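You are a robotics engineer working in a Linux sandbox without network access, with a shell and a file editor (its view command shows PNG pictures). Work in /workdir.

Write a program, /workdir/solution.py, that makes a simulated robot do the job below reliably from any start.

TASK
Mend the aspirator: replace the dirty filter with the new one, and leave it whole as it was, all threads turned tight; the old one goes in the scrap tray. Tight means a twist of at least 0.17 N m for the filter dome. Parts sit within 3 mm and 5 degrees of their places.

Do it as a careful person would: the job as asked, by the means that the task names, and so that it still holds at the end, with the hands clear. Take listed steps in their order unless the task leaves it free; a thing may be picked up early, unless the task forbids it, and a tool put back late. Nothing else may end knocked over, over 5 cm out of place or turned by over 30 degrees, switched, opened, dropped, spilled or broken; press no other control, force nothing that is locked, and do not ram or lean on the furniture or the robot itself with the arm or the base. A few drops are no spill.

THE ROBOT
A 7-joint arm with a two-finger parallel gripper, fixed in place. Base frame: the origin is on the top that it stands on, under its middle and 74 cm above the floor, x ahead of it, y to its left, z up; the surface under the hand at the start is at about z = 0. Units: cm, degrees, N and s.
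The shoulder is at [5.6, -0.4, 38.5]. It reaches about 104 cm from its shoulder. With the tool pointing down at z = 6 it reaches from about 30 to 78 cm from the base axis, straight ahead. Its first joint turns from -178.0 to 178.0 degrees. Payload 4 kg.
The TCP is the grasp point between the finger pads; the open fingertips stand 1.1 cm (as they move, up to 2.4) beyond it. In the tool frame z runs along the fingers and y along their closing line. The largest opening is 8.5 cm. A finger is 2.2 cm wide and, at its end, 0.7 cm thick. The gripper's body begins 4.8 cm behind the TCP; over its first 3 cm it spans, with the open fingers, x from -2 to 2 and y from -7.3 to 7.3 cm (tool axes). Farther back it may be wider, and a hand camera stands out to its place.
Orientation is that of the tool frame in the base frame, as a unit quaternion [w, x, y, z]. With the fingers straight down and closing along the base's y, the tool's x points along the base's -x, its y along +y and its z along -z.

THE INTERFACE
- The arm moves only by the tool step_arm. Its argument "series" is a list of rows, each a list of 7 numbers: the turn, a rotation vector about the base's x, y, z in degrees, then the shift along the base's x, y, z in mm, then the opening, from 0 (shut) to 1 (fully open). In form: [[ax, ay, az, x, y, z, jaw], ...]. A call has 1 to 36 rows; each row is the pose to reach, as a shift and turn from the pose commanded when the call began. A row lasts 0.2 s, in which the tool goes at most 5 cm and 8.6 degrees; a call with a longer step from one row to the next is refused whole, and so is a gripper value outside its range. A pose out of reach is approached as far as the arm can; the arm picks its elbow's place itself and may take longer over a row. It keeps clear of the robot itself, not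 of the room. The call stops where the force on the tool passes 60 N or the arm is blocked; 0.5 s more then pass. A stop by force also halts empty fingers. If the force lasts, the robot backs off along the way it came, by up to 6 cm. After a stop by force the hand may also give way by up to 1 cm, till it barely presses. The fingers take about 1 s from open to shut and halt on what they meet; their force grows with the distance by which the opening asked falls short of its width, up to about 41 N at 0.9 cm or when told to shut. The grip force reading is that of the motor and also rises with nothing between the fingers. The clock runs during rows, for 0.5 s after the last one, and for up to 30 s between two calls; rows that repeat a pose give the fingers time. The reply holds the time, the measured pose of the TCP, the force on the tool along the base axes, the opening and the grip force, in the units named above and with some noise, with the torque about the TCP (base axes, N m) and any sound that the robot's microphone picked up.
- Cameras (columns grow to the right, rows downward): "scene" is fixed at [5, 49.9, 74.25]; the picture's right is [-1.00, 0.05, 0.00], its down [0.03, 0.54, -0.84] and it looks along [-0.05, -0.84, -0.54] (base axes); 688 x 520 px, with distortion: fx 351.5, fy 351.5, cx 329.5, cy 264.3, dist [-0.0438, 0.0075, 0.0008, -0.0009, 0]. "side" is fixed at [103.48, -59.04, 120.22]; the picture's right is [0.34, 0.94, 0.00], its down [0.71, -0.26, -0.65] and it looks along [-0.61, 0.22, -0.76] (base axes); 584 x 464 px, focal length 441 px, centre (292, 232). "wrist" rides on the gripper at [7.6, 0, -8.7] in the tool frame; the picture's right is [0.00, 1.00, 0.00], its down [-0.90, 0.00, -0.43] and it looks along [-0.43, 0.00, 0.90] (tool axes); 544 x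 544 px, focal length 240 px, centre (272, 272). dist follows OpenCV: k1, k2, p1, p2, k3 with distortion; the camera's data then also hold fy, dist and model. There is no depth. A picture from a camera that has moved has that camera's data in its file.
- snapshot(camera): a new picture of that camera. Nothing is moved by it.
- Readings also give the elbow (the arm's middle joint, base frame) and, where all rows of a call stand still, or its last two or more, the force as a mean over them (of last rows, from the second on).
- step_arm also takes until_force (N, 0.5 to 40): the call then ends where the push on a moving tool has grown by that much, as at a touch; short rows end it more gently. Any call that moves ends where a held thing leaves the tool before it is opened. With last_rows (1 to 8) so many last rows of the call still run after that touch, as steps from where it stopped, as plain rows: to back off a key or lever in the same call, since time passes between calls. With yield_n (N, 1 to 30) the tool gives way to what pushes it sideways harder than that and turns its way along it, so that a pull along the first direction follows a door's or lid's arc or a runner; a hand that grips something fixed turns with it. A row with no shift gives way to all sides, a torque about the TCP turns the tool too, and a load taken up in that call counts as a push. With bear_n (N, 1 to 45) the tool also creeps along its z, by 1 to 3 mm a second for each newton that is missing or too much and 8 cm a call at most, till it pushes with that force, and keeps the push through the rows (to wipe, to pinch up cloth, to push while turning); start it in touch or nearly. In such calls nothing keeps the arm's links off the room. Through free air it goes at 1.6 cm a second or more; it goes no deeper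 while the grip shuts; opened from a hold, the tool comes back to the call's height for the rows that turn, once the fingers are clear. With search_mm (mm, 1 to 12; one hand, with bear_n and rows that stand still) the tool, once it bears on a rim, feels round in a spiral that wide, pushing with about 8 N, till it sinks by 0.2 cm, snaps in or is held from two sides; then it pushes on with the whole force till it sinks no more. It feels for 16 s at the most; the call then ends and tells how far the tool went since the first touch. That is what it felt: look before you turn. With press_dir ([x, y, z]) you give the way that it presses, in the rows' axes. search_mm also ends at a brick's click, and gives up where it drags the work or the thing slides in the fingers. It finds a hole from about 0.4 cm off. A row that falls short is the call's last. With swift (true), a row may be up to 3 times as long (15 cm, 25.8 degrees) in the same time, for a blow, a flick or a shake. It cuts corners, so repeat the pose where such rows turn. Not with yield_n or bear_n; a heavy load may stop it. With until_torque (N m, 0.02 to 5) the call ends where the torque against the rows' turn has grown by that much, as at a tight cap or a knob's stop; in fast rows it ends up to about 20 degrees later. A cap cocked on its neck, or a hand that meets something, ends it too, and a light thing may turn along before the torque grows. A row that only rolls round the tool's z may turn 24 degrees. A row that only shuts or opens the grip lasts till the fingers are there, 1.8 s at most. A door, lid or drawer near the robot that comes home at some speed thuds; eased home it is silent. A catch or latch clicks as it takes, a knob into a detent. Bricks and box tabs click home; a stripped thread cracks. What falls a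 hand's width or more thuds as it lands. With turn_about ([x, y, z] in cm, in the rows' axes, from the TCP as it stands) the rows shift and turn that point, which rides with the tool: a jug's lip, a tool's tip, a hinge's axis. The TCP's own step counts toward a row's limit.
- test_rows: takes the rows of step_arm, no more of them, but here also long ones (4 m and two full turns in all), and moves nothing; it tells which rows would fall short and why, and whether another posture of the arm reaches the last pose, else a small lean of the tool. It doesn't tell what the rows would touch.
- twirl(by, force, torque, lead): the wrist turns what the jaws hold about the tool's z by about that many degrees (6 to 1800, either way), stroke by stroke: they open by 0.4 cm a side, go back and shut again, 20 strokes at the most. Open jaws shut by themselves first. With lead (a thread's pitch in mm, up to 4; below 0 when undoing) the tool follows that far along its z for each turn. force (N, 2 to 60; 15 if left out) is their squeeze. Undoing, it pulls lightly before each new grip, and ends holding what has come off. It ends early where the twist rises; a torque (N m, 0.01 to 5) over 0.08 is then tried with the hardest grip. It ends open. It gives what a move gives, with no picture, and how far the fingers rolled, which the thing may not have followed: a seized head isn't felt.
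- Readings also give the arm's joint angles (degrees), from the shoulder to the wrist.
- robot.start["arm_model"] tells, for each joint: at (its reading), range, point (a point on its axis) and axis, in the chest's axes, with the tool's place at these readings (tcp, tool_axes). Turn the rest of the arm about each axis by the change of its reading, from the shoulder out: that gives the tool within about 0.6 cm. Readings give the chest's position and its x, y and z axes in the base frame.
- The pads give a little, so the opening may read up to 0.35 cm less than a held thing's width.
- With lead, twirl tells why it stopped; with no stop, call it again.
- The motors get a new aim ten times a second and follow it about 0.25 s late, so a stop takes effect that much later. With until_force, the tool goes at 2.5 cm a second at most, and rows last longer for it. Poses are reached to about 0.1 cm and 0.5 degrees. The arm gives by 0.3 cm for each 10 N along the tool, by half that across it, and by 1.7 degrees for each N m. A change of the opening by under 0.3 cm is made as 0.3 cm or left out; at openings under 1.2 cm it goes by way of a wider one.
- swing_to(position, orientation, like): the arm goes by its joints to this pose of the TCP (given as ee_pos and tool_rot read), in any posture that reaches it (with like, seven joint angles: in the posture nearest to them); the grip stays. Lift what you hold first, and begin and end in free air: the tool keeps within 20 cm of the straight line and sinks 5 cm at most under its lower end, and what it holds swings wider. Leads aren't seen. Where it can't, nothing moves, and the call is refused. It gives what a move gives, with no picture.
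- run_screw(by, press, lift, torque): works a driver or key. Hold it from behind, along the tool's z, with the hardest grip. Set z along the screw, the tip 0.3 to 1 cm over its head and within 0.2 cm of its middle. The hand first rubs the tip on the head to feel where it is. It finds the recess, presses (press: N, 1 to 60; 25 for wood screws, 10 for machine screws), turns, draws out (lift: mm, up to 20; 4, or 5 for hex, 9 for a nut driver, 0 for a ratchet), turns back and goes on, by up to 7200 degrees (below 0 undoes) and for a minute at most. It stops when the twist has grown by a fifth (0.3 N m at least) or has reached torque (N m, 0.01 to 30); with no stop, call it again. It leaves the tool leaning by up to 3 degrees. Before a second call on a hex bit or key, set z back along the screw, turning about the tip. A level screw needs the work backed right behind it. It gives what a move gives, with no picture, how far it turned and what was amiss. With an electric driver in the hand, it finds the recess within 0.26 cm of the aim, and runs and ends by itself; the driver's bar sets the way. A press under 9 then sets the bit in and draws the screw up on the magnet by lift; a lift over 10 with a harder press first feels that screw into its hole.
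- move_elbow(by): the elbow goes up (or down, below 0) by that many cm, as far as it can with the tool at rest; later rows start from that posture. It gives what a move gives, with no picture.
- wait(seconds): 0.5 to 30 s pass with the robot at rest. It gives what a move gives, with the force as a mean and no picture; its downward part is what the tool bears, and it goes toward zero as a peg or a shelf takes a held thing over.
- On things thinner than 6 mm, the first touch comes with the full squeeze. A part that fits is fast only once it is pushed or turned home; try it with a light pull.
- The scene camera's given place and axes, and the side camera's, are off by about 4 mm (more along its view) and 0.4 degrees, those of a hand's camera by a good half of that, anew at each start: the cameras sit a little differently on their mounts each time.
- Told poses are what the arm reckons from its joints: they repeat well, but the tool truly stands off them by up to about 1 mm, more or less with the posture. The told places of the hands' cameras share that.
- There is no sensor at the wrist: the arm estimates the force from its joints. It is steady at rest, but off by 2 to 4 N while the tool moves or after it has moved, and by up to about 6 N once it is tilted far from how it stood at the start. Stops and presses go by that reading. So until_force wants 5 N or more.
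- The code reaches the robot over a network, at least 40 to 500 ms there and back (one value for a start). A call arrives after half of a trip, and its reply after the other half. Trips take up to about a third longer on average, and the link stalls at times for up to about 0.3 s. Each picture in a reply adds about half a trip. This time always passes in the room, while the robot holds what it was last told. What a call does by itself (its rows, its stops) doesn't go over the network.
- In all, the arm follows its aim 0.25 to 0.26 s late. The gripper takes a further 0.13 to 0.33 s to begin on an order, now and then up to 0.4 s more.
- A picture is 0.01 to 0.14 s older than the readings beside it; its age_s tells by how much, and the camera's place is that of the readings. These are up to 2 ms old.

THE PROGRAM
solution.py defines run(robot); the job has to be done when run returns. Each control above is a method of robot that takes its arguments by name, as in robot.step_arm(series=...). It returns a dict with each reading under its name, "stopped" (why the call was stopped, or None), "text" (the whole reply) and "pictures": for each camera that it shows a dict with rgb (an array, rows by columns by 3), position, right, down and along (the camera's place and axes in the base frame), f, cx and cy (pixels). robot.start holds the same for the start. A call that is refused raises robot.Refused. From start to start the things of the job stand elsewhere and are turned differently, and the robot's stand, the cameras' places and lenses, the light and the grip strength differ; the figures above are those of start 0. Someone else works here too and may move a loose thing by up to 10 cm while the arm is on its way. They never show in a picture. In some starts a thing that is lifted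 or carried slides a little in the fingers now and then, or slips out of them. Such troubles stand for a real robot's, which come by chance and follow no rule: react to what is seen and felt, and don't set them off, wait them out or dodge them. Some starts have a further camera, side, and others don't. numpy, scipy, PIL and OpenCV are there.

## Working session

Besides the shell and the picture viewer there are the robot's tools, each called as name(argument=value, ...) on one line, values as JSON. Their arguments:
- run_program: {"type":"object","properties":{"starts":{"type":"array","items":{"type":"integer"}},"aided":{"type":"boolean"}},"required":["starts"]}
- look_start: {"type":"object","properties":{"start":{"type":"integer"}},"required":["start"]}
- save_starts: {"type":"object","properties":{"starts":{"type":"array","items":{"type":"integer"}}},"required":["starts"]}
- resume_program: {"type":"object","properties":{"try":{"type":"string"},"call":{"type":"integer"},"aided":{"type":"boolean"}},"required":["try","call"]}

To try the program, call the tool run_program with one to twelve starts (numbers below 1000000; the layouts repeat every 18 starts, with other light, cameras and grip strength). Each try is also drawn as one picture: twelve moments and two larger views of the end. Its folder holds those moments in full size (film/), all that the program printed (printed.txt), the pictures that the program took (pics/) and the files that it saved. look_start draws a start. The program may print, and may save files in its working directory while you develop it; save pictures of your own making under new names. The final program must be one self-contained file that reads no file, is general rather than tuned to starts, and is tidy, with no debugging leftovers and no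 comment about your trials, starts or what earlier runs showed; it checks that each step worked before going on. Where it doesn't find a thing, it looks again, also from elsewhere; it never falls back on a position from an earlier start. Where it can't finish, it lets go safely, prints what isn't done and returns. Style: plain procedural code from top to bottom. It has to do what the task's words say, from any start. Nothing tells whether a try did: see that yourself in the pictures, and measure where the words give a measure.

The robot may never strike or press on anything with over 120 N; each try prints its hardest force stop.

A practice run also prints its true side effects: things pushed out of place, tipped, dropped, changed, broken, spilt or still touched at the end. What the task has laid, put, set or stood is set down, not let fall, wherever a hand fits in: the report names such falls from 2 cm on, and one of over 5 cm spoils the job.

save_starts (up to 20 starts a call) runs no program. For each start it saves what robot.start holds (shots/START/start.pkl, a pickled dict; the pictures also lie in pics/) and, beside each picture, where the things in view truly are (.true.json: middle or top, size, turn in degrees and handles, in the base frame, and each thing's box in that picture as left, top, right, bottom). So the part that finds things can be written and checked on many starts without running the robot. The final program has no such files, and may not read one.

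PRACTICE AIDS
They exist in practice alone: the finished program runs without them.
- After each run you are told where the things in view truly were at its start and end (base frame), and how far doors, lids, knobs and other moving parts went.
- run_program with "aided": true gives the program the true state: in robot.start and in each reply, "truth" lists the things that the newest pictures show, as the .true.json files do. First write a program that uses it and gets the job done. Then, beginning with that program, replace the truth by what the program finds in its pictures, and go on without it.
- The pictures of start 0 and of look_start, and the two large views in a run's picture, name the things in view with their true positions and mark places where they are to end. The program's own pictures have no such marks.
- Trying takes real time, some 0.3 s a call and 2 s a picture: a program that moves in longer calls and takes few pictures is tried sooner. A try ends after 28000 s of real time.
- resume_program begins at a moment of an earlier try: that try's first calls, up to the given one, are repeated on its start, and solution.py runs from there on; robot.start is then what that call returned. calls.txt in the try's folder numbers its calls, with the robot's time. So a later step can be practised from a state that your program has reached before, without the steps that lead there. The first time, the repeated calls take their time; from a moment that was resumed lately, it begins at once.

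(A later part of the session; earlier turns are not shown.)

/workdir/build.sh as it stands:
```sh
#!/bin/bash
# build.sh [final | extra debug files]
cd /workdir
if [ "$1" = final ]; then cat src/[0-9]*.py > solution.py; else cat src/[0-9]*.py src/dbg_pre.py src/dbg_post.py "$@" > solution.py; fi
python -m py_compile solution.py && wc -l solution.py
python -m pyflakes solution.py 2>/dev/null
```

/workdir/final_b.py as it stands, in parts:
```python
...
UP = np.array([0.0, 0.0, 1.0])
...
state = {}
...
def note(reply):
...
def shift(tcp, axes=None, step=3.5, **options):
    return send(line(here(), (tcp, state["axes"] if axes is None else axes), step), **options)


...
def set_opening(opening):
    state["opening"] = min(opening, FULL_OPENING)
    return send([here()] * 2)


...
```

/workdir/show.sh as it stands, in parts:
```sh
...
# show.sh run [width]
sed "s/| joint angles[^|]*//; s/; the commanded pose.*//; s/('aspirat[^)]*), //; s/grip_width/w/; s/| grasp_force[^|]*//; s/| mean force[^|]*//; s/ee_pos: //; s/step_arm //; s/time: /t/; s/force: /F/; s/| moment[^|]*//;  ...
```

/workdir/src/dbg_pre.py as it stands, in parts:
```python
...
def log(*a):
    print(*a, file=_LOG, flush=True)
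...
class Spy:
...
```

```bash
cd /workdir && sed -n 70,105p runs/030_start1/log.txt | sed 's/ | joint angles[^|]*//' | cut -c1-420; echo; grep -n "INJECTED" runs/030_start6/log.txt
```

```text
42 SNAP 14 look<over_seat<unscrew_dome<park_dome<persist [('aspirat', [60.7, -11.2, 4.2], 143.0, 0), ('new fil', [60.5, 7.8, 2.1], -172.0, 0), ('filter ', [56.5, -8.8, 9.1], 143.0, 0), ('dirty f', [56.5, -8.8, 9.1], 143.0, 0)]
  # fit_outline () -> ([60.36, -11.68, 142.67], 0.76) 
43 step_arm shift<reach_for<unscrew_dome<park_dome 13 {'until_force': 12} time: 108.3 | ee_pos: [56.56, -8.78, 9.98] | force: [-0.1, -1.4, 0.9] | moment: [0.08, -0.14, -0.04] | grip_width: 7.04 | grasp_force: 0.0
44 step_arm set_opening<grip<unscrew_dome<park_dome 2  time: 110.2 | ee_pos: [56.56, -8.76, 10.01] | force: [0.0, 1.4, 1.4] | mean force: [-0.22, 0.3, 1.06] | moment: [-0.18, -0.22, -0.08] | grip_width: 5.17 | grasp_force: 37.1
45 twirl unscrew_dome<park_dome<persist 0 {'by': -900, 'force': 25, 'lead': -4.0} time: 176.9 | ee_pos: [56.53, -8.81, 11.43] | force: [-0.3, -2.3, -1.1] | moment: [0.37, -0.13, 0.02] | grip_width: 5.13 | grasp_force: 36.2| fingers rolled: -741.0 | strokes: 6 | stopped: it has come off its thread and is still held
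  # INJECTED DROP filter dome lift 17 24
46 step_arm shift<lift<unscrew_dome<park_dome 18  time: 181.5 | ee_pos: [56.52, -8.81, 16.01] | force: [-1.2, -1.2, -1.3] | moment: [0.1, -0.41, -0.08] | grip_width: 6.53 | grasp_force: 0.0
47 step_arm shift<lift<unscrew_dome<park_dome 4  time: 183.2 | ee_pos: [56.51, -8.84, 22.98] | force: [-0.5, -0.3, -0.6] | moment: [0.0, -0.2, -0.02] | grip_width: 6.53 | grasp_force: 0.0
48 step_arm shift<lift<unscrew_dome<park_dome 3  time: 185.3 | ee_pos: [56.49, -8.81, 22.92] | force: [-0.6, -0.7, -0.5] | mean force: [-0.53, -0.67, -0.37] | moment: [0.05, -0.23, -0.03] | grip_width: 4.05 | grasp_force: 0.0
  # unscrew_dome RAISED Lost filter dome
  # park_dome RAISED Lost filter dome
49 step_arm set_opening<find<park_dome<persist 2  time: 187.4 | ee_pos: [56.5, -8.81, 22.92] | force: [-0.5, -0.7, -0.3] | mean force: [-0.51, -0.66, -0.35] | moment: [0.05, -0.2, -0.02] | grip_width: 8.53 | grasp_force: 0.1
50 step_arm travel<overview<round_housing<find<park_dome 28  time: 194.0 | ee_pos: [60.32, -11.67, 40.08] | force: [-0.7, -1.0, -1.4] | moment: [-0.06, -0.18, 0.0] | grip_width: 8.53 | grasp_force: 0.1
51 SNAP 15 look<overview<round_housing<find<park_dome<persist [('aspirat', [60.7, -11.2, 4.2], 143.0, 0), ('new fil', [60.5, 7.8, 2.1], -172.0, 0), ('filter ', [56.5, -8.8, 9.9], 166.0, 0), ('dirty f', [56.5, -8.8, 9.1], 143.0, 0)]
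  # likely_spots (filter dome) -> ([55.6, -8.8, 8.6], [50.0, -4.6, 3.0]) 
52 step_arm travel<look_at<inspect<find 8  time: 197.1 | ee_pos: [48.15, -7.41, 18.91] | force: [-0.6, 0.3, 0.3] | moment: [-0.04, -0.38, 0.11] | grip_width: 8.53 | grasp_force: 0.2
53 SNAP 16 look<look_at<inspect<find<park_dome [('aspirat', [60.7, -11.2, 4.2], 143.0, 0), ('new fil', [60.5, 7.8, 2.1], -172.0, 0), ('filter ', [56.5, -8.8, 9.9], 166.0, 0), ('dirty f', [56.5, -8.8, 9.1], 143.0, 0)]
  # likely_spots (filter dome) -> ([56.3, -8.8, 8.6], [38.8, -2.5, 3.0]) 
  # guess_part (filter dome) -> (([56.94, -9.11, 8.71], [-0.16, 0.22, 0.96], 0.65), ([56.61, -8.77, 9.3], [0.0, 0.0, 1.0], 0.59), ([56.36, -8.91, 8.77], [0.11, 0.08, 0.99], 0.64), ([56.36, -8.74, 8.9], [0.14, 0.0, 0.99], 0.63), ([57.02, -8.42, 8.86], [-0.2, -0.16, 0.97], 0.65)) 
54 step_arm travel<look_at<inspect<find 3  time: 200.9 | ee_pos: [47.96, -16.93, 16.59] | force: [-0.9, -0.5, 2.1] | moment: [0.02, -0.21, 0.0] | grip_width: 8.53 | grasp_force: 0.0
55 SNAP 17 look<look_at<inspect<find<park_dome [('aspirat', [60.7, -11.2, 4.2], 143.0, 0), ('new fil', [60.5, 7.8, 2.1], -172.0, 0), ('filter ', [56.5, -8.8, 9.9], 166.0, 0), ('dirty f', [56.5, -8.8, 9.1], 143.0, 0)]
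56 step_arm travel<look_at<inspect<find 6  time: 203.8 | ee_pos: [50.99, 0.59, 16.6] | force: [-1.1, -1.1, -0.6] | moment: [0.16, -0.42, 0.01] | grip_width: 8.53 | grasp_force: 0.0
57 SNAP 18 look<look_at<inspect<find<park_dome [('aspirat', [60.7, -11.2, 4.2], 143.0, 0), ('new fil', [60.5, 7.8, 2.1], -172.0, 0), ('filter ', [56.5, -8.8, 9.9], 166.0, 0), ('dirty f', [56.5, -8.8, 9.1], 143.0, 0)]
  # fit_part inspect filter dome ([56.53, -8.79, 9.8], [0.01, 0.0, 1.0], 0.51)
  # fit_part inspect filter dome ([56.53, -8.76, 9.8], [0.01, 0.03, 1.0], 0.51)
  # fit_part inspect filter dome ([56.54, -8.79, 9.8], [0.01, 0.01, 1.0], 0.51)
  # fit_part inspect filter dome ([56.58, -8.78, 9.82], [0.02, 0.01, 1.0], 0.51)
  # fit_part inspect filter dome ([56.53, -8.75, 9.82], [0.01, 0.03, 1.0], 0.51)
  # inspect (filter dome) -> ([56.53, -8.79, 9.8], [0.01, 0.0, 1.0]) 
58 step_arm travel<overview<unscrew_dome<park_dome 9  time: 208.8 | ee_pos: [60.4, -11.77, 40.01] | force: [-0.8, -0.6, -0.6] | moment: [0.05, -0.4, 0.14] | grip_width: 8.53 | grasp_force: 0.0
59 SNAP 19 look<overview<unscrew_dome<park_dome<persist [('aspirat', [60.7, -11.2, 4.2], 143.0, 0), ('new fil', [60.5, 7.8, 2.1], -172.0, 0), ('filter ', [56.5, -8.8, 9.9], 166.0, 0), ('dirty f', [56.5, -8.8, 9.1], 143.0, 0)]
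60 step_arm travel<over_seat<unscrew_dome<park_dome 8  time: 211.9 | ee_pos: [56.59, -8.74, 16.1] | force: [-1.7, -2.7, 0.5] | moment: [0.35, -0.39, -0.06] | grip_width: 7.04 | grasp_force: 0.1
61 SNAP 20 look<over_seat<unscrew_dome<park_dome<persist [('aspirat', [60.7, -11.2, 4.2], 143.0, 0), ('new fil', [60.5, 7.8, 2.1], -172.0, 0), ('filter ', [56.5, -8.8, 9.9], 166.0, 0), ('dirty f', [56.5, -8.8, 9.1], 143.0, 0)]
  # fit_outline () -> ([60.37, -11.65, 142.62], 0.72) 
62 step_arm shift<reach_for<unscrew_dome<park_dome 13 {'until_force': 12} time: 216.2 | ee_pos: [56.55, -8.73, 9.9] | force: [-2.1, -1.8, 1.8] | moment: [0.31, -0.47, 0.1] | grip_width: 7.04 | grasp_force: 0.1
63 step_arm set_opening<grip<unscrew_dome<park_dome 2  time: 218.1 | ee_pos: [56.57, -8.78, 9.97] | force: [-1.6, -3.6, 2.1] | mean force: [-1.74, -2.55, 1.91] | moment: [0.28, -0.37, 0.11] | grip_width: 5.2 | grasp_force: 36.4

111:  # INJECTED DROP dirty filter lift 4 12
176:  # INJECTED DROP new filter lower_onto_seat 5 11
```

```bash
cd /workdir && sed -n 106,135p runs/030_start1/log.txt | sed 's/ | joint angles[^|]*//' | cut -c1-420; echo; sed -n 165,225p runs/030_start6/log.txt | sed 's/ | joint angles[^|]*//; s/ | moment[^|]*//' | cut -c1-260
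```

```text
64 twirl unscrew_dome<park_dome<persist 0 {'by': -900, 'force': 25, 'lead': -4.0} time: 240.4 | ee_pos: [56.49, -8.93, 10.04] | force: [-1.5, -2.1, -0.4] | mean force: [-1.75, -1.9, -0.32] | moment: [0.24, -0.31, -0.03] | grip_width: 6.49 | grasp_force: 0.1| fingers rolled: -34.0 | strokes: 3 | stopped: it turns too hard, or the strokes slip, at about 1.25 N m
65 twirl unscrew_dome<park_dome<persist 0 {'by': -900, 'force': 25, 'lead': -4.0} time: 264.0 | ee_pos: [56.2, -9.22, 10.09] | force: [1.3, -0.8, 0.3] | mean force: [0.94, -0.81, 0.43] | moment: [0.01, 0.11, -0.02] | grip_width: 6.53 | grasp_force: 0.2| fingers rolled: -41.0 | strokes: 3 | stopped: it turns too hard, or the strokes slip, at about 1.23 N m
66 twirl unscrew_dome<park_dome<persist 0 {'by': -900, 'force': 25, 'lead': -4.0} time: 278.1 | ee_pos: [56.22, -9.33, 10.11] | force: [-1.3, -1.0, 1.0] | mean force: [-1.33, -1.24, 0.88] | moment: [0.17, -0.44, 0.04] | grip_width: 6.53 | grasp_force: 0.0| fingers rolled: -21.0 | strokes: 2 | stopped: it turns too hard, or the strokes slip, at about 1.24 N m
67 step_arm set_opening<unscrew_dome<park_dome 2  time: 279.8 | ee_pos: [56.22, -9.33, 10.11] | force: [-1.4, -1.0, 0.9] | mean force: [-1.39, -1.08, 0.94] | moment: [0.19, -0.45, 0.04] | grip_width: 8.53 | grasp_force: 0.2
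68 step_arm shift<rise<unscrew_dome<park_dome 2  time: 281.2 | ee_pos: [56.2, -9.36, 16.17] | force: [0.6, -0.7, -0.9] | moment: [0.16, -0.04, -0.06] | grip_width: 8.53 | grasp_force: 0.1
  # unscrew_dome () -> False 
  # park_dome () -> False 
69 step_arm travel<overview<unscrew_dome<park_dome 7  time: 283.6 | ee_pos: [60.37, -11.63, 39.98] | force: [-2.8, -1.2, -0.6] | moment: [0.15, -0.57, 0.03] | grip_width: 8.53 | grasp_force: 0.0
70 SNAP 21 look<overview<unscrew_dome<park_dome<persist [('aspirat', [60.7, -11.1, 4.2], 152.0, 0), ('new fil', [60.5, 7.8, 2.1], -172.0, 0), ('filter ', [56.2, -9.4, 9.9], 175.0, 0), ('dirty f', [56.2, -9.4, 9.1], 152.0, 0)]
71 step_arm travel<over_seat<unscrew_dome<park_dome 8  time: 287.5 | ee_pos: [56.64, -8.86, 16.05] | force: [-0.4, -1.1, 1.0] | moment: [0.05, -0.14, -0.13] | grip_width: 7.0 | grasp_force: 0.1
72 SNAP 22 look<over_seat<unscrew_dome<park_dome<persist [('aspirat', [60.7, -11.1, 4.2], 152.0, 0), ('new fil', [60.5, 7.8, 2.1], -172.0, 0), ('filter ', [56.2, -9.4, 9.9], 175.0, 0), ('dirty f', [56.2, -9.4, 9.1], 152.0, 0)]
  # fit_outline () -> ([60.15, -11.84, 148.09], 0.15) 
73 step_arm travel<overview<find_housing<check_housing<over_seat 7  time: 291.5 | ee_pos: [60.29, -11.53, 39.92] | force: [0.2, -1.1, 0.2] | moment: [0.06, -0.02, 0.1] | grip_width: 7.0 | grasp_force: 0.0
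74 SNAP 23 look<overview<find_housing<check_housing<over_seat<unscrew_dome [('aspirat', [60.7, -11.1, 4.2], 152.0, 0), ('new fil', [60.5, 7.8, 2.1], -172.0, 0), ('filter ', [56.2, -9.4, 9.9], 175.0, 0), ('dirty f', [56.2, -9.4, 9.1], 152.0, 0)]
  # spot_housing () -> ([59.62, -11.62, 152.0], 1.00) 
  # fit_outline () -> ([60.48, -11.64, 152.24], 0.98) 
  # unscrew_dome () -> False 
  # park_dome () -> False 
75 step_arm travel<over_seat<unscrew_dome<park_dome 8  time: 295.8 | ee_pos: [56.27, -9.4, 16.25] | force: [-0.5, -1.4, -0.1] | moment: [0.13, -0.15, -0.06] | grip_width: 7.0 | grasp_force: 0.1
76 SNAP 24 look<over_seat<unscrew_dome<park_dome<persist [('aspirat', [60.7, -11.1, 4.2], 152.0, 0), ('new fil', [60.5, 7.8, 2.1], -172.0, 0), ('filter ', [56.2, -9.4, 9.9], 175.0, 0), ('dirty f', [56.2, -9.4, 9.1], 152.0, 0)]
  # fit_outline () -> ([60.46, -11.64, 151.99], 0.63) 
77 step_arm shift<reach_for<unscrew_dome<park_dome 13 {'until_force': 12} time: 300.0 | ee_pos: [56.27, -9.4, 10.0] | force: [-0.3, -0.6, 1.4] | moment: [0.14, -0.19, 0.04] | grip_width: 7.0 | grasp_force: 0.0
78 step_arm set_opening<grip<unscrew_dome<park_dome 2  time: 302.7 | ee_pos: [56.26, -9.4, 10.0] | force: [0.1, -1.4, 2.1] | mean force: [-0.05, -1.08, 1.79] | moment: [0.2, -0.09, 0.05] | grip_width: 5.24 | grasp_force: 37.1
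79 twirl unscrew_dome<park_dome<persist 0 {'by': -900, 'force': 25, 'lead': -4.0} time: 326.9 | ee_pos: [56.1, -9.92, 10.0] | force: [0.7, -1.0, 0.3] | mean force: [0.37, -0.76, 0.33] | moment: [0.18, 0.02, -0.02] | grip_width: 6.53 | grasp_force: 0.1| fingers rolled: -56.0 | strokes: 3 | stopped: it turns too hard, or the strokes slip, at about 1.30 N m
80 twirl unscrew_dome<park_dome<persist 0 {'by': -900, 'force': 25, 'lead': -4.0} time: 341.0 | ee_pos: [56.02, -10.0, 10.07] | force: [-1.2, 0.1, 1.6] | mean force: [-0.81, -1.01, 1.23] | moment: [-0.02, -0.3, 0.03] | grip_width: 6.53 | grasp_force: 0.1| fingers rolled: -21.0 | strokes: 2 | stopped: it turns too hard, or the strokes slip, at about 1.17 N m
81 twirl unscrew_dome<park_dome<persist 0 {'by': -900, 'force': 25, 'lead': -4.0} time: 363.9 | ee_pos: [56.0, -10.19, 10.21] | force: [0.9, -1.9, 0.5] | mean force: [0.11, -1.87, 0.36] | moment: [0.2, -0.08, -0.09] | grip_width: 6.56 | grasp_force: 0.0| fingers rolled: -34.0 | strokes: 3 | stopped: it turns too hard, or the strokes slip, at about 1.26 N m
82 step_arm set_opening<unscrew_dome<park_dome 2  time: 365.6 | ee_pos: [56.0, -10.18, 10.21] | force: [0.8, -1.9, 0.5] | mean force: [0.88, -1.88, 0.48] | moment: [0.18, -0.1, -0.11] | grip_width: 8.53 | grasp_force: 0.0
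83 step_arm shift<rise<unscrew_dome<park_dome 2  time: 366.9 | ee_pos: [55.93, -10.19, 16.23] | force: [0.2, -1.8, 0.5] | moment: [0.04, -0.18, -0.03] | grip_width: 8.53 | grasp_force: 0.1
  # unscrew_dome () -> False 
  # park_dome () -> False 

  # fit_part hover new filter ([-13.75, -54.59, 2.1], [0.0, 0.0, 1.0], 0.76)
  # bore_darkness () -> 0.01 
102 step_arm shift<reach_for<take<lower_onto_seat 13 {'until_force': 12} time: 289.1 | ee_pos: [-13.7, -54.59, 3.72] | force: [-0.6, -0.3, 0.5]| grip_width: 4.43 | grasp_force: 0.0
103 step_arm set_opening<grip<take<lower_onto_seat 2  time: 290.9 | ee_pos: [-13.7, -54.58, 3.73] | force: [-0.8, -0.4, 0.5] | mean force: [-0.9, -0.37, 0.47]| grip_width: 2.81 | grasp_force: 44.4
104 step_arm shift<lift<take<lower_onto_seat 13 {'until_force': 30} time: 294.2 | ee_pos: [-13.72, -54.57, 6.69] | force: [-1.0, 0.9, -0.5]| grip_width: 2.81 | grasp_force: 45.3
105 step_arm travel<over_seat<lower_onto_seat<fit_new_filter 11  time: 297.1 | ee_pos: [10.44, -63.03, 17.08] | force: [-0.7, 1.4, -0.4]| grip_width: 2.81 | grasp_force: 45.0
106 SNAP 29 look<over_seat<lower_onto_seat<fit_new_filter<persist [('aspirat', [6.5, -60.1, 4.2], -42.0, 0), ('new fil', [10.5, -63.1, 15.5], 115.0, 0), ('filter ', [-6.8, -65.8, 3.3], 123.0, 0), ('dirty f', [30.3, -71.5, 2.5], -30.0, 0)]
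  # TRUE in hand [ 0.07 -0.05  1.58] tilt 0 believed [ 0.02 -0.    1.63] lean 0
  # fit_outline () -> ([6.89, -59.69, 318.35], 0.65) 
  # fit_part check_hold new filter ([10.44, -63.06, 15.45], [-0.0, 0.0, 1.0], 0.77)
107 step_arm shift<lower_onto_seat<fit_new_filter 1  time: 298.6 | ee_pos: [10.51, -62.91, 17.0] | force: [-0.3, 0.7, 0.4]| grip_width: 2.81 | grasp_force: 45.0
  # INJECTED DROP new filter lower_onto_seat 5 11
108 step_arm shift<lower_onto_seat<fit_new_filter<persist 6  time: 300.6 | ee_pos: [10.45, -62.93, 14.74] | force: [-0.8, -0.5, -0.1]| grip_width: 4.13 | grasp_force: 0.0
109 step_arm shift<lower_onto_seat<fit_new_filter<persist 4  time: 302.1 | ee_pos: [10.46, -62.89, 21.77] | force: [0.4, -1.1, -1.5]| grip_width: 4.13 | grasp_force: 0.1
110 step_arm shift<lower_onto_seat<fit_new_filter<persist 3  time: 304.1 | ee_pos: [10.48, -62.89, 21.75] | force: [0.4, -1.0, -1.1] | mean force: [0.43, -1.05, -0.97]| grip_width: 1.65 | grasp_force: 0.1
  # lower_onto_seat RAISED Lost new filter
  # fit_new_filter RAISED Lost new filter
111 step_arm set_opening<find<stand_up<lower_onto_seat 2  time: 306.3 | ee_pos: [10.48, -62.89, 21.74] | force: [0.6, -1.0, -1.0] | mean force: [0.42, -1.04, -0.92]| grip_width: 8.53 | grasp_force: 0.0
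112 step_arm travel<overview<round_housing<find<stand_up 6  time: 308.2 | ee_pos: [6.88, -59.59, 40.01] | force: [1.2, -0.9, 0.0]| grip_width: 8.53 | grasp_force: 0.0
113 SNAP 30 look<overview<round_housing<find<stand_up<lower_onto_seat [('aspirat', [6.5, -60.1, 4.2], -42.0, 0), ('new fil', [10.5, -62.9, 9.2], 108.0, 0), ('filter ', [-6.8, -65.8, 3.3], 123.0, 0), ('dirty f', [30.3, -71.5, 2.5], -30.0, 0)]
  # likely_spots (new filter) -> ([10.8, -62.7, 7.4]) 
114 step_arm travel<look_at<inspect<find 7  time: 310.8 | ee_pos: [10.25, -55.23, 17.79] | force: [-1.4, -0.5, 0.2]| grip_width: 8.53 | grasp_force: 0.0
115 SNAP 31 look<look_at<inspect<find<stand_up<lower_onto_seat [('aspirat', [6.5, -60.1, 4.2], -42.0, 0), ('new fil', [10.5, -62.9, 9.2], 108.0, 0), ('filter ', [-6.8, -65.8, 3.3], 123.0, 0), ('dirty f', [30.3, -71.5, 2.5], -30.0, 0)]
  # likely_spots (new filter) -> ([10.8, -62.7, 7.4]) 
  # guess_part (new filter) -> (([10.39, -62.89, 9.24], [0.09, -0.0, 1.0], 0.97), ([10.53, -62.9, 8.1], [0.0, 0.0, 1.0], 1.00), ([10.53, -62.9, 8.1], [0.0, 0.0, -1.0], 1.00), ([12.97, -60.76, 7.4], [0.77, 0.64, 0.0], 0.74)) 
116 step_arm travel<look_at<inspect<find 3  time: 313.6 | ee_pos: [0.11, -55.95, 16.99] | force: [-0.1, 0.8, -0.5]| grip_width: 8.53 | grasp_force: 0.1
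117 SNAP 32 look<look_at<inspect<find<stand_up<lower_onto_seat [('aspirat', [6.5, -60.1, 4.2], -42.0, 0), ('new fil', [10.5, -62.9, 9.2], 108.0, 0), ('filter ', [-6.8, -65.8, 3.3], 123.0, 0), ('dirty f', [30.3, -71.5, 2.5], -30.0, 0)]
118 step_arm travel<look_at<inspect<find 6  time: 316.1 | ee_pos: [17.64, -55.04, 16.87] | force: [-2.4, 0.8, -0.4]| grip_width: 8.53 | grasp_force: 0.0
119 SNAP 33 look<look_at<inspect<find<stand_up<lower_onto_seat [('aspirat', [6.5, -60.1, 4.2], -42.0, 0), ('new fil', [10.5, -62.9, 9.2], 108.0, 0), ('filter ', [-6.8, -65.8, 3.3], 123.0, 0), ('dirty f', [30.3, -71.5, 2.5], -30.0, 0)]
  # fit_part inspect new filter ([10.5, -62.99, 9.2], [0.03, 0.04, 1.0], 0.84)
  # fit_part inspect new filter ([10.24, -61.02, 10.04], [0.13, -0.82, 0.56], 0.78)
  # fit_part inspect new filter ([10.24, -61.02, 10.04], [-0.13, 0.82, -0.56], 0.78)
  # fit_part inspect new filter ([10.29, -61.03, 10.0], [-0.11, 0.81, -0.57], 0.78)
  # bore_darkness () -> 0.25 
  # bore_darkness () -> -0.00 
  # inspect (new filter) -> ([10.29, -61.03, 10.0], [0.11, -0.81, 0.57]) 
120 step_arm travel<hover<take<stand_up<lower_onto_seat 3  time: 319.2 | ee_pos: [10.06, -59.44, 17.43] | force: [0.2, -0.6, 0.2]| grip_width: 4.32 | grasp_force: 0.0
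121 SNAP 34 look<hover<take<stand_up<lower_onto_seat<fit_new_filter [('aspirat', [6.5, -60.1, 4.2], -42.0, 0), ('new fil', [10.5, -62.9, 9.2], 108.0, 0), ('filter ', [-6.8, -65.8, 3.3], 123.0, 0), ('dirty f', [30.3, -71.5, 2.5], -30.0, 0)]
  # fit_part hover new filter ([10.31, -61.15, 10.0], [0.11, -0.81, 0.57], 0.85)
122 step_arm shift<reach_for<take<stand_up<lower_onto_seat 13 {'until_force': 12} time: 322.9 | ee_pos: [10.28, -60.77, 11.46] | force: [-0.8, -0.5, 0.7]| grip_width: 4.32 | grasp_force: 0.0
123 step_arm set_opening<grip<take<stand_up<lower_onto_seat 2  time: 325.2 | ee_pos: [10.23, -60.37, 11.41] | force: [-2.8, 7.4, 3.8] | mean force: [-1.76, 2.88, 1.77]| grip_width: 1.35 | grasp_force: 1.7
124 step_arm set_opening<grip<take<stand_up<lower_onto_seat 2  time: 327.8 | ee_pos: [10.23, -60.33, 11.44] | force: [-1.1, -0.8, 0.1] | mean force: [-1.2, -0.52, 0.52]| grip_width: 4.29 | grasp_force: 0.0
125 step_arm shift<grip<take<stand_up<lower_onto_seat 2  time: 328.9 | ee_pos: [10.12, -59.43, 17.35] | force: [-0.8, -0.5, -0.3]| grip_width: 4.29 | grasp_force: 0.2
  # lower_onto_seat RAISED Lost new filter
  # fit_new_filter RAISED Lost new filter
126 step_arm set_opening<find<stand_up<lower_onto_seat 2  time: 330.9 | ee_pos: [10.11, -59.47, 17.31] | force: [-1.4, -0.3, 0.1] | mean force: [-1.31, -0.19, 0.19]| grip_width: 8.53 | grasp_force: 0.0
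127 step_arm travel<overview<round_housing<find<stand_up 7  time: 333.0 | ee_pos: [6.94, -59.65, 40.01] | force: [-1.0, -1.0, 0.5]| grip_width: 8.53 | grasp_force: 0.1
128 SNAP 35 look<overview<round_housing<find<stand_up<lower_onto_seat [('aspirat', [6.5, -60.2, 4.2], -42.0, 0), ('new fil', [10.5, -63.0, 9.2], 104.0, 0), ('filter ', [-6.8, -65.8, 3.3], 123.0, 0), ('dirty f', [30.3, -71.5, 2.5], -30.0, 0)]
  # likely_spots (new filter) -> ([10.8, -62.7, 7.4]) 
129 step_arm travel<look_at<inspect<find 7  time: 335.6 | ee_pos: [10.23, -55.16, 17.75] | force: [-1.3, -0.5, 0.1]| grip_width: 8.53 | grasp_force: 0.1
130 SNAP 36 look<look_at<inspect<find<stand_up<lower_onto_seat [('aspirat', [6.5, -60.2, 4.2], -42.0, 0), ('new fil', [10.5, -63.0, 9.2], 104.0, 0), ('filter ', [-6.8, -65.8, 3.3], 123.0, 0), ('dirty f', [30.3, -71.5, 2.5], -30.0, 0)]
  # likely_spots (new filter) -> ([10.8, -62.7, 7.4]) 
  # guess_part (new filter) -> (([10.39, -62.92, 9.27], [0.09, -0.01, 1.0], 0.97), ([10.56, -62.9, 8.1], [0.0, 0.0, 1.0], 1.00), ([10.39, -62.95, 9.27], [-0.09, -0.0, -1.0], 0.97), ([10.56, -62.9, 8.1], [0.0, 0.0, -1.0], 1.00), ([13.01, -60.86, 7.4], [0.77, 0.
131 step_arm travel<look_at<inspect<find 3  time: 338.3 | ee_pos: [0.1, -56.02, 16.97] | force: [-0.8, 0.8, -0.1]| grip_width: 8.53 | grasp_force: 0.0
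132 SNAP 37 look<look_at<inspect<find<stand_up<lower_onto_seat [('aspirat', [6.5, -60.2, 4.2], -42.0, 0), ('new fil', [10.5, -63.0, 9.2], 104.0, 0), ('filter ', [-6.8, -65.8, 3.3], 123.0, 0), ('dirty f', [30.3, -71.5, 2.5], -30.0, 0)]
133 step_arm travel<look_at<inspect<find 6  time: 340.6 | ee_pos: [17.66, -55.04, 16.93] | force: [-2.1, -0.4, -0.5]| grip_width: 8.53 | grasp_force: 0.0
134 SNAP 38 look<look_at<inspect<find<stand_up<lower_onto_seat [('aspirat', [6.5, -60.2, 4.2], -42.0, 0), ('new fil', [10.5, -63.0, 9.2], 104.0, 0), ('filter ', [-6.8, -65.8, 3.3], 123.0, 0), ('dirty f', [30.3, -71.5, 2.5], -30.0, 0)]
  # fit_part inspect new filter ([10.56, -62.8, 9.18], [-0.0, -0.08, 1.0], 0.86)
  # fit_part inspect new filter ([10.28, -61.06, 9.98], [0.12, -0.82, 0.56], 0.78)
  # fit_part inspect new filter ([10.56, -62.79, 9.18], [-0.0, 0.09, -1.0], 0.86)
  # fit_part inspect new filter ([10.29, -61.06, 9.98], [-0.12, 0.82, -0.56], 0.78)
```

```bash
cd /workdir && cat src/exp_f.py; grep -n "twirl" runs/030_start12/log.txt | sed 's/ | joint angles[^|]*//; s/ | moment[^|]*//; s/ | mean force[^|]*//; s/ | force[^|]*//' | cut -c1-330 | tail -9; grep -n "SNAP" runs/030_start12/log.txt | grep unscrew | cut -c1-260 | tail -8
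```

```text
def truth_now():
    state['robot'].snapshot(camera='wrist')

def run(robot):
    robot = Spy(robot)
    state.update(robot=robot, held=None, parts={}, opening=6.4)
    note(robot.wait(seconds=0.5))
    def turn(deg, n, **kw):
        r = note(robot.step_arm(series=[[0, 0, -deg * (k + 1) / n, 0, 0, 0, state['opening'] / 8.5] for k in range(n)], **kw))
        note(robot.wait(seconds=0.5)); truth_now()
    turn(-40, 6)
    for tq in (0.2, 0.3, 0.4, 0.55):
        set_opening(4.0); note(robot.wait(seconds=0.5))
        turn(8, 16, until_torque=tq)
        set_opening(6.4)
    set_opening(4.0)
    send([here()] * 5, bear_n=20)
    turn(8, 16, until_torque=0.5, bear_n=20)
    turn(8, 16, until_torque=0.3, bear_n=20)
    send([here()] * 8, bear_n=2)
    set_opening(7.6)
    shift(state['tcp'] + 6 * UP)
135:84 twirl unscrew_dome<park_dome<persist 0 {'by': -900, 'force': 25, 'lead': -4.0} time: 364.5 | ee_pos: [30.4, 53.78, 10.05]| grip_width: 6.61 | grasp_force: 0.1| fingers rolled: -22.0 | strokes: 2 | stopped: it turns too hard, or the strokes slip, at about 1.19 N m
136:85 twirl unscrew_dome<park_dome<persist 0 {'by': -900, 'force': 25, 'lead': -4.0} time: 377.8 | ee_pos: [30.25, 53.75, 10.07]| grip_width: 6.44 | grasp_force: 0.0| fingers rolled: -7.0 | strokes: 2 | stopped: it turns too hard, or the strokes slip, at about 1.21 N m
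148:94 twirl unscrew_dome<park_dome<persist 0 {'by': -900, 'force': 25, 'lead': -4.0} time: 414.5 | ee_pos: [30.37, 53.72, 10.11]| grip_width: 6.52 | grasp_force: 0.1| fingers rolled: -33.0 | strokes: 3 | stopped: it turns too hard, or the strokes slip, at about 1.19 N m
149:95 twirl unscrew_dome<park_dome<persist 0 {'by': -900, 'force': 25, 'lead': -4.0} time: 438.1 | ee_pos: [30.27, 53.5, 10.19]| grip_width: 6.52 | grasp_force: 0.1| fingers rolled: -41.0 | strokes: 3 | stopped: it turns too hard, or the strokes slip, at about 1.17 N m
150:96 twirl unscrew_dome<park_dome<persist 0 {'by': -900, 'force': 25, 'lead': -4.0} time: 466.7 | ee_pos: [28.39, 56.2, 10.53]| grip_width: 0.0 | grasp_force: 27.9| fingers rolled: -57.0 | strokes: 3 | stopped: the grip shut on nothing
171:109 twirl unscrew_dome<park_dome<persist 0 {'by': -900, 'force': 25, 'lead': -4.0} time: 499.2 | ee_pos: [28.67, 52.2, 10.75]| grip_width: 5.24 | grasp_force: 36.1| fingers rolled: -200.0 | strokes: 2 | stopped: it has come off its thread and is still held
469:280 twirl unscrew_dome<park_dome<screw_dome_on<persist 0 {'by': -900, 'force': 25, 'lead': -4.0} time: 855.0 | ee_pos: [28.45, 52.11, 10.2]| grip_width: 6.52 | grasp_force: 0.0| fingers rolled: -41.0 | strokes: 3 | stopped: it turns too hard, or the strokes slip, at about 1.26 N m
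470:281 twirl unscrew_dome<park_dome<screw_dome_on<persist 0 {'by': -900, 'force': 25, 'lead': -4.0} time: 885.3 | ee_pos: [28.07, 51.33, 11.07]| grip_width: 5.11 | grasp_force: 34.4| fingers rolled: -271.0 | strokes: 4 | stopped: it has come off its thread and is still held
521:314 twirl screw_dome_on<persist 0 {'by': 1400, 'force': 25, 'lead': 4.0, 'torque': 0.3} time: 1015.9 | ee_pos: [28.14, 51.65, 11.61]| grip_width: 6.41 | grasp_force: 0.0| fingers rolled: 692.0 | strokes: 6 | stopped: the twist at the wrist rose to the torque asked for
142:89 SNAP 25 look<overview<unscrew_dome<park_dome<persist [('aspirat', [31.7, 49.0, 4.2], 101.0, 0), ('new fil', [47.9, 40.2, 2.1], -136.0, 0), ('filter ', [30.3, 53.6, 9.9], 113.0, 0), ('dirty f', [30.3, 53.6, 9.1], 101.0, 0)]
144:91 SNAP 26 look<over_seat<unscrew_dome<park_dome<persist [('aspirat', [31.7, 49.0, 4.2], 101.0, 0), ('new fil', [47.9, 40.2, 2.1], -136.0, 0), ('filter ', [30.3, 53.6, 9.9], 113.0, 0), ('dirty f', [30.3, 53.6, 9.1], 101.0, 0)]
156:100 SNAP 27 look<overview<unscrew_dome<park_dome<persist [('aspirat', [31.3, 48.3, 4.2], 118.0, 0), ('new fil', [47.9, 40.2, 2.1], -136.0, 0), ('filter ', [28.5, 52.2, 9.9], 107.0, 0), ('dirty f', [28.5, 52.2, 9.1], 118.0, 0)]
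158:102 SNAP 28 look<over_seat<unscrew_dome<park_dome<persist [('aspirat', [31.3, 48.3, 4.2], 118.0, 0), ('new fil', [47.9, 40.2, 2.1], -136.0, 0), ('filter ', [28.5, 52.2, 9.9], 107.0, 0), ('dirty f', [28.5, 52.2, 9.1], 118.0, 0)]
161:104 SNAP 29 look<overview<find_housing<check_housing<over_seat<unscrew_dome [('aspirat', [31.3, 48.3, 4.2], 118.0, 0), ('new fil', [47.9, 40.2, 2.1], -136.0, 0), ('filter ', [28.5, 52.2, 9.9], 107.0, 0), ('dirty f', [28.5, 52.2, 9.1], 118.0, 0)]
167:106 SNAP 30 look<over_seat<unscrew_dome<park_dome<persist [('aspirat', [31.3, 48.3, 4.2], 118.0, 0), ('new fil', [47.9, 40.2, 2.1], -136.0, 0), ('filter ', [28.5, 52.2, 9.9], 107.0, 0), ('dirty f', [28.5, 52.2, 9.1], 118.0, 0)]
463:275 SNAP 78 look<overview<unscrew_dome<park_dome<screw_dome_on [('aspirat', [31.3, 48.2, 4.2], 119.0, 0), ('new fil', [28.5, 52.1, 9.1], -147.0, 0), ('filter ', [28.5, 52.1, 9.9], 118.0, 0), ('dirty f', [30.9, 69.3, 2.5], 124.0, 0)]
465:277 SNAP 79 look<over_seat<unscrew_dome<park_dome<screw_dome_on [('aspirat', [31.3, 48.2, 4.2], 119.0, 0), ('new fil', [28.5, 52.1, 9.1], -147.0, 0), ('filter ', [28.5, 52.1, 9.9], 118.0, 0), ('dirty f', [30.9, 69.3, 2.5], 124.0, 0)]
```

```bash
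cd /workdir && cat > src/exp_g.py <<'EOF'

def truth_now():
    state['robot'].snapshot(camera='wrist')

def run(robot):
    robot = Spy(robot)
    state.update(robot=robot, held=None, parts={}, opening=4.0)
    note(robot.wait(seconds=0.5)); truth_now()
    start = state['tcp']
    shift(start + 2 * UP, step=0.1, until_force=6)
    note(robot.wait(seconds=0.5)); truth_now()
    shift(start, step=0.1, until_force=8)
    note(robot.wait(seconds=0.5)); truth_now()
    set_opening(7.0); note(robot.wait(seconds=1)); truth_now()
    set_opening(4.0)
    note(robot.twirl(by=-900, force=25, lead=-4, torque=0.6)); truth_now()
    set_opening(7.0); set_opening(4.0)
    note(robot.twirl(by=90, force=25, lead=4, torque=0.3)); truth_now()
    note(robot.twirl(by=-900, force=25, lead=-4, torque=0.6)); truth_now()
    shift(state['tcp'] + 2 * UP, step=0.1, until_force=6); truth_now()
EOF
./build.sh src/exp_g.py
```

```text
1346 solution.py
```

resume_program(try="030_start1", call=63, aided=true)

```text
start 1: the program ran to its end; ended at 285 s after 22 calls; force stops 0; side effects: peel dome is still touched; picture: runs/031_start1/film.png
truly, at the start (base frame, cm): aspirator middle [60.7, -11.2, 4.2], turned 143.0 degrees; new filter middle [70.5, -24.6, 2.3], turned -147.0 degrees; filter dome middle [56.5, -8.8, 9.1], turned 143.0 degrees; dirty filter middle [56.5, -8.8, 9.1], turned 143.0 degrees; scrap tray top [41.9, 0.1, 0.4], turned 133.0 degrees; scrap tray middle [41.9, 0.1, 1.4], turned 133.0 degrees
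truly, at the end (base frame, cm): aspirator middle [60.7, -11.2, 4.2], turned 143.0 degrees; new filter middle [60.5, 7.8, 2.1], turned -172.0 degrees; filter dome middle [56.5, -8.9, 12.6], turned -172.0 degrees; dirty filter middle [56.5, -8.8, 9.1], turned 143.0 degrees; scrap tray top [41.9, 0.1, 0.4], turned 133.0 degrees; scrap tray middle [41.9, 0.1, 1.4], turned 133.0 degrees; filter leaflet middle [38.8, -26.6, 13.3], turned 148.0 degrees; filter board middle [69.4, -28.1, 0.5], turned 139.0 degrees
```

```bash
cd /workdir && cat runs/031_start1/log.txt | sed 's/ | joint angles[^|]*//; s/ | mean force[^|]*//; s/(.new fil[^)]*), //; s/, (.dirty f[^)]*)//' | cut -c1-360
```

```text
1 wait  0 {'seconds': 0.5} time: 219.5 | ee_pos: [56.53, -8.77, 9.97] | force: [-1.4, -4.2, 2.3]| moment: [0.28, -0.34, 0.1] | grip_width: 5.2 | grasp_force: 37.5
2 SNAP 1 truth_now [('aspirat', [60.7, -11.2, 4.2], 143.0, 0), ('filter ', [56.5, -8.8, 9.9], 166.0, 0)]
3 step_arm shift 20 {'until_force': 6} time: 221.8 | ee_pos: [56.55, -8.75, 10.04] | force: [-2.6, -1.1, 0.0] | moment: [0.28, -0.57, 0.1] | grip_width: 5.2 | grasp_force: 36.9| stopped in row 4: the force on the tool changed by as much as was asked; the commanded pose now lies on the row's line, as far along as the tool got
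4 wait  0 {'seconds': 0.5} time: 223.2 | ee_pos: [56.55, -8.78, 10.04] | force: [-2.5, -0.8, 1.0]| moment: [0.29, -0.54, 0.1] | grip_width: 5.2 | grasp_force: 36.9
5 SNAP 2 truth_now [('aspirat', [60.7, -11.2, 4.2], 143.0, 0), ('filter ', [56.4, -8.8, 10.0], 167.0, 1)]
6 step_arm shift 1 {'until_force': 8} time: 225.1 | ee_pos: [56.53, -8.76, 10.04] | force: [-2.4, -1.9, 1.8] | moment: [0.24, -0.53, 0.14] | grip_width: 5.2 | grasp_force: 36.1
7 wait  0 {'seconds': 0.5} time: 226.5 | ee_pos: [56.53, -8.75, 10.03] | force: [-2.6, -1.7, 2.2]| moment: [0.29, -0.51, 0.12] | grip_width: 5.2 | grasp_force: 36.6
8 SNAP 3 truth_now [('aspirat', [60.7, -11.2, 4.2], 143.0, 0), ('filter ', [56.4, -8.7, 10.0], 167.0, 1)]
9 step_arm set_opening 2  time: 229.1 | ee_pos: [56.54, -8.73, 9.93] | force: [-2.1, -1.8, 0.8]| moment: [0.42, -0.49, 0.09] | grip_width: 7.04 | grasp_force: 0.1
10 wait  0 {'seconds': 1} time: 231.0 | ee_pos: [56.54, -8.73, 9.92] | force: [-2.1, -1.8, 0.7]| moment: [0.39, -0.5, 0.09] | grip_width: 7.04 | grasp_force: 0.0
11 SNAP 4 truth_now [('aspirat', [60.7, -11.2, 4.2], 143.0, 0), ('filter ', [56.5, -8.7, 9.9], 166.0, 0)]
12 step_arm set_opening 2  time: 233.5 | ee_pos: [56.54, -8.74, 9.92] | force: [-2.0, -1.9, 0.8]| moment: [0.41, -0.5, 0.09] | grip_width: 5.2 | grasp_force: 37.1
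13 twirl  0 {'by': -900, 'force': 25, 'lead': -4, 'torque': 0.6} time: 243.6 | ee_pos: [56.46, -8.72, 10.53] | force: [-0.1, -2.9, -1.3] | moment: [0.35, -0.13, -0.03] | grip_width: 5.2 | grasp_force: 36.3| fingers rolled: -200.0 | strokes: 2 | stopped: it has come off its thread and is still held
14 SNAP 5 truth_now [('aspirat', [60.7, -11.2, 4.2], 143.0, 0), ('filter ', [56.5, -8.8, 10.5], 6.0, 0)]
15 step_arm set_opening 2  time: 246.1 | ee_pos: [56.46, -8.72, 10.52] | force: [-0.1, -3.0, -0.9]| moment: [0.4, -0.14, -0.04] | grip_width: 7.04 | grasp_force: 0.0
16 step_arm set_opening 2  time: 247.9 | ee_pos: [56.46, -8.75, 10.54] | force: [-0.7, -2.3, -0.2]| moment: [0.1, -0.22, -0.08] | grip_width: 5.2 | grasp_force: 36.6
17 twirl  0 {'by': 90, 'force': 25, 'lead': 4, 'torque': 0.3} time: 255.5 | ee_pos: [56.48, -8.7, 10.45] | force: [-0.6, -1.2, 0.9]| moment: [0.11, -0.22, -0.08] | grip_width: 6.49 | grasp_force: 0.1| fingers rolled: 90.0 | strokes: 2
18 SNAP 6 truth_now [('aspirat', [60.7, -11.2, 4.2], 143.0, 0), ('filter ', [56.5, -8.8, 9.8], -83.0, 0)]
19 twirl  0 {'by': -900, 'force': 25, 'lead': -4, 'torque': 0.6} time: 278.5 | ee_pos: [56.44, -8.83, 11.26] | force: [-1.9, -1.4, -0.6] | moment: [0.22, -0.39, -0.01] | grip_width: 5.17 | grasp_force: 34.8| fingers rolled: -270.0 | strokes: 3 | stopped: it has come off its thread and is still held
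20 SNAP 7 truth_now [('aspirat', [60.7, -11.2, 4.2], 143.0, 0), ('filter ', [56.5, -8.8, 10.6], -172.0, 1)]
21 step_arm shift 20 {'until_force': 6} time: 284.1 | ee_pos: [56.49, -8.83, 13.33] | force: [-1.4, -2.5, -1.6] | moment: [0.44, -0.27, -0.05] | grip_width: 5.17 | grasp_force: 35.0
22 SNAP 8 truth_now [('aspirat', [60.7, -11.2, 4.2], 143.0, 0), ('filter ', [56.5, -8.9, 12.6], -172.0, 1)]
```

```bash
cd /workdir && cat > src/exp_g.py <<'EOF'

def truth_now():
    state['robot'].snapshot(camera='wrist')

def run(robot):
    robot = Spy(robot)
    state.update(robot=robot, held=None, parts={}, opening=4.0)
    note(robot.wait(seconds=0.5)); truth_now()
    note(robot.twirl(by=-900, force=25, lead=-4, torque=0.6)); truth_now()
    set_opening(7.0); set_opening(4.0)
    start = state['tcp']
    for k in range(6):
        shift(state['tcp'] + 0.15 * UP, step=0.05)
        note(robot.wait(seconds=0.5))
    truth_now()
    shift(start + 3 * UP, step=0.25, until_force=12)
    note(robot.wait(seconds=0.5)); truth_now()
EOF
./build.sh src/exp_g.py
```

```text
1343 solution.py
```

resume_program(try="030_start1", call=63, aided=true)

```text
start 1: the program ran to its end; ended at 263 s after 22 calls; force stops 0; side effects: peel dome is still touched; picture: runs/032_start1/film.png
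truly, at the start (base frame, cm): aspirator middle [60.7, -11.2, 4.2], turned 143.0 degrees; new filter middle [70.5, -24.6, 2.3], turned -147.0 degrees; filter dome middle [56.5, -8.8, 9.1], turned 143.0 degrees; dirty filter middle [56.5, -8.8, 9.1], turned 143.0 degrees; scrap tray top [41.9, 0.1, 0.4], turned 133.0 degrees; scrap tray middle [41.9, 0.1, 1.4], turned 133.0 degrees
truly, at the end (base frame, cm): aspirator middle [60.7, -11.2, 4.2], turned 143.0 degrees; new filter middle [60.5, 7.8, 2.1], turned -172.0 degrees; filter dome middle [56.4, -8.8, 12.9], turned 165.0 degrees; dirty filter middle [56.5, -8.8, 9.1], turned 143.0 degrees; scrap tray top [41.9, 0.1, 0.4], turned 133.0 degrees; scrap tray middle [41.9, 0.1, 1.4], turned 133.0 degrees; filter leaflet middle [38.8, -26.6, 13.3], turned 148.0 degrees; filter board middle [69.4, -28.1, 0.5], turned 139.0 degrees
```

```bash
cd /workdir && cat > lg.sh <<'EOF'
#!/bin/bash
cat $1/log.txt | sed 's/ | joint angles[^|]*//; s/ | force[^|]*| mean force/ | mean/; s/(.new fil[^)]*), //; s/, (.dirty f[^)]*)//; s/the commanded pose now.*//' | cut -c1-${2:-330}
EOF
chmod +x lg.sh; ./lg.sh runs/032_start1
```

```text
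1 wait  0 {'seconds': 0.5} time: 219.5 | ee_pos: [56.53, -8.77, 9.97] | mean: [-1.52, -4.05, 2.25] | moment: [0.28, -0.34, 0.1] | grip_width: 5.2 | grasp_force: 37.5
2 SNAP 1 truth_now [('aspirat', [60.7, -11.2, 4.2], 143.0, 0), ('filter ', [56.5, -8.8, 9.9], 166.0, 0)]
3 twirl  0 {'by': -900, 'force': 25, 'lead': -4, 'torque': 0.6} time: 233.1 | ee_pos: [56.58, -8.78, 9.96] | mean: [-0.59, -2.03, 0.59] | moment: [0.27, -0.17, -0.01] | grip_width: 6.56 | grasp_force: 0.1| fingers rolled: -2.0 | strokes: 2 | stopped: the twist at the wrist rose to the torque asked for
4 SNAP 2 truth_now [('aspirat', [60.7, -11.2, 4.2], 143.0, 0), ('filter ', [56.5, -8.8, 9.9], 165.0, 0)]
5 step_arm set_opening 2  time: 235.3 | ee_pos: [56.58, -8.78, 9.95] | mean: [-0.62, -2.07, 0.59] | moment: [0.26, -0.2, 0.02] | grip_width: 7.04 | grasp_force: 0.1
6 step_arm set_opening 2  time: 237.4 | ee_pos: [56.58, -8.78, 9.97] | mean: [-0.39, -1.91, 1.08] | moment: [0.24, -0.08, 0.02] | grip_width: 5.27 | grasp_force: 36.8
7 step_arm shift 4  time: 239.9 | ee_pos: [56.62, -8.79, 10.17] | force: [-3.0, -2.4, -0.5] | moment: [0.29, -0.45, -0.05] | grip_width: 5.27 | grasp_force: 37.0
8 wait  0 {'seconds': 0.5} time: 241.3 | ee_pos: [56.58, -8.78, 10.16] | mean: [-1.01, -2.08, -1.4] | moment: [0.24, -0.2, -0.03] | grip_width: 5.27 | grasp_force: 37.1
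9 step_arm shift 4  time: 243.8 | ee_pos: [56.59, -8.79, 10.22] | force: [0.9, -1.5, 0.7] | moment: [0.16, 0.04, 0.04] | grip_width: 5.27 | grasp_force: 36.6
10 wait  0 {'seconds': 0.5} time: 245.1 | ee_pos: [56.6, -8.78, 10.26] | mean: [0.82, -1.41, 0.59] | moment: [0.14, 0.03, 0.03] | grip_width: 5.27 | grasp_force: 36.9
11 step_arm shift 4  time: 246.8 | ee_pos: [56.62, -8.78, 10.35] | force: [-0.9, -2.1, -0.7] | moment: [0.24, -0.21, 0.02] | grip_width: 5.27 | grasp_force: 36.8
12 wait  0 {'seconds': 0.5} time: 248.2 | ee_pos: [56.6, -8.79, 10.43] | mean: [-0.91, -1.75, -0.08] | moment: [0.21, -0.23, 0.03] | grip_width: 5.27 | grasp_force: 37.0
13 step_arm shift 4  time: 249.9 | ee_pos: [56.62, -8.78, 10.53] | force: [-1.6, -1.8, 0.2] | moment: [0.22, -0.33, 0.06] | grip_width: 5.27 | grasp_force: 36.4
14 wait  0 {'seconds': 0.5} time: 251.3 | ee_pos: [56.61, -8.78, 10.52] | mean: [-1.71, -1.82, 0.17] | moment: [0.22, -0.36, 0.05] | grip_width: 5.27 | grasp_force: 36.7
15 step_arm shift 4  time: 253.0 | ee_pos: [56.6, -8.8, 10.71] | force: [-0.1, -2.8, -0.9] | moment: [0.37, -0.09, 0.06] | grip_width: 5.27 | grasp_force: 36.8
16 wait  0 {'seconds': 0.5} time: 254.5 | ee_pos: [56.59, -8.8, 10.69] | mean: [-0.01, -2.73, -0.94] | moment: [0.36, -0.09, 0.05] | grip_width: 5.27 | grasp_force: 36.1
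17 step_arm shift 4  time: 256.2 | ee_pos: [56.6, -8.78, 10.88] | force: [-1.2, -2.3, -0.7] | moment: [0.31, -0.19, 0.1] | grip_width: 5.27 | grasp_force: 36.8
18 wait  0 {'seconds': 0.5} time: 257.6 | ee_pos: [56.6, -8.78, 10.87] | mean: [-1.17, -2.22, -0.7] | moment: [0.31, -0.23, 0.08] | grip_width: 5.27 | grasp_force: 36.9
19 SNAP 3 truth_now [('aspirat', [60.7, -11.2, 4.2], 143.0, 0), ('filter ', [56.5, -8.8, 10.8], 165.0, 0)]
20 step_arm shift 9 {'until_force': 12} time: 260.9 | ee_pos: [56.56, -8.81, 12.98] | force: [-1.0, 0.9, 0.5] | moment: [-0.08, -0.19, 0.06] | grip_width: 5.27 | grasp_force: 37.0
21 wait  0 {'seconds': 0.5} time: 262.4 | ee_pos: [56.56, -8.83, 12.96] | mean: [-1.52, 1.22, 0.1] | moment: [-0.11, -0.26, 0.03] | grip_width: 5.27 | grasp_force: 36.9
22 SNAP 4 truth_now [('aspirat', [60.7, -11.2, 4.2], 143.0, 0), ('filter ', [56.4, -8.8, 12.9], 165.0, 0)]
```

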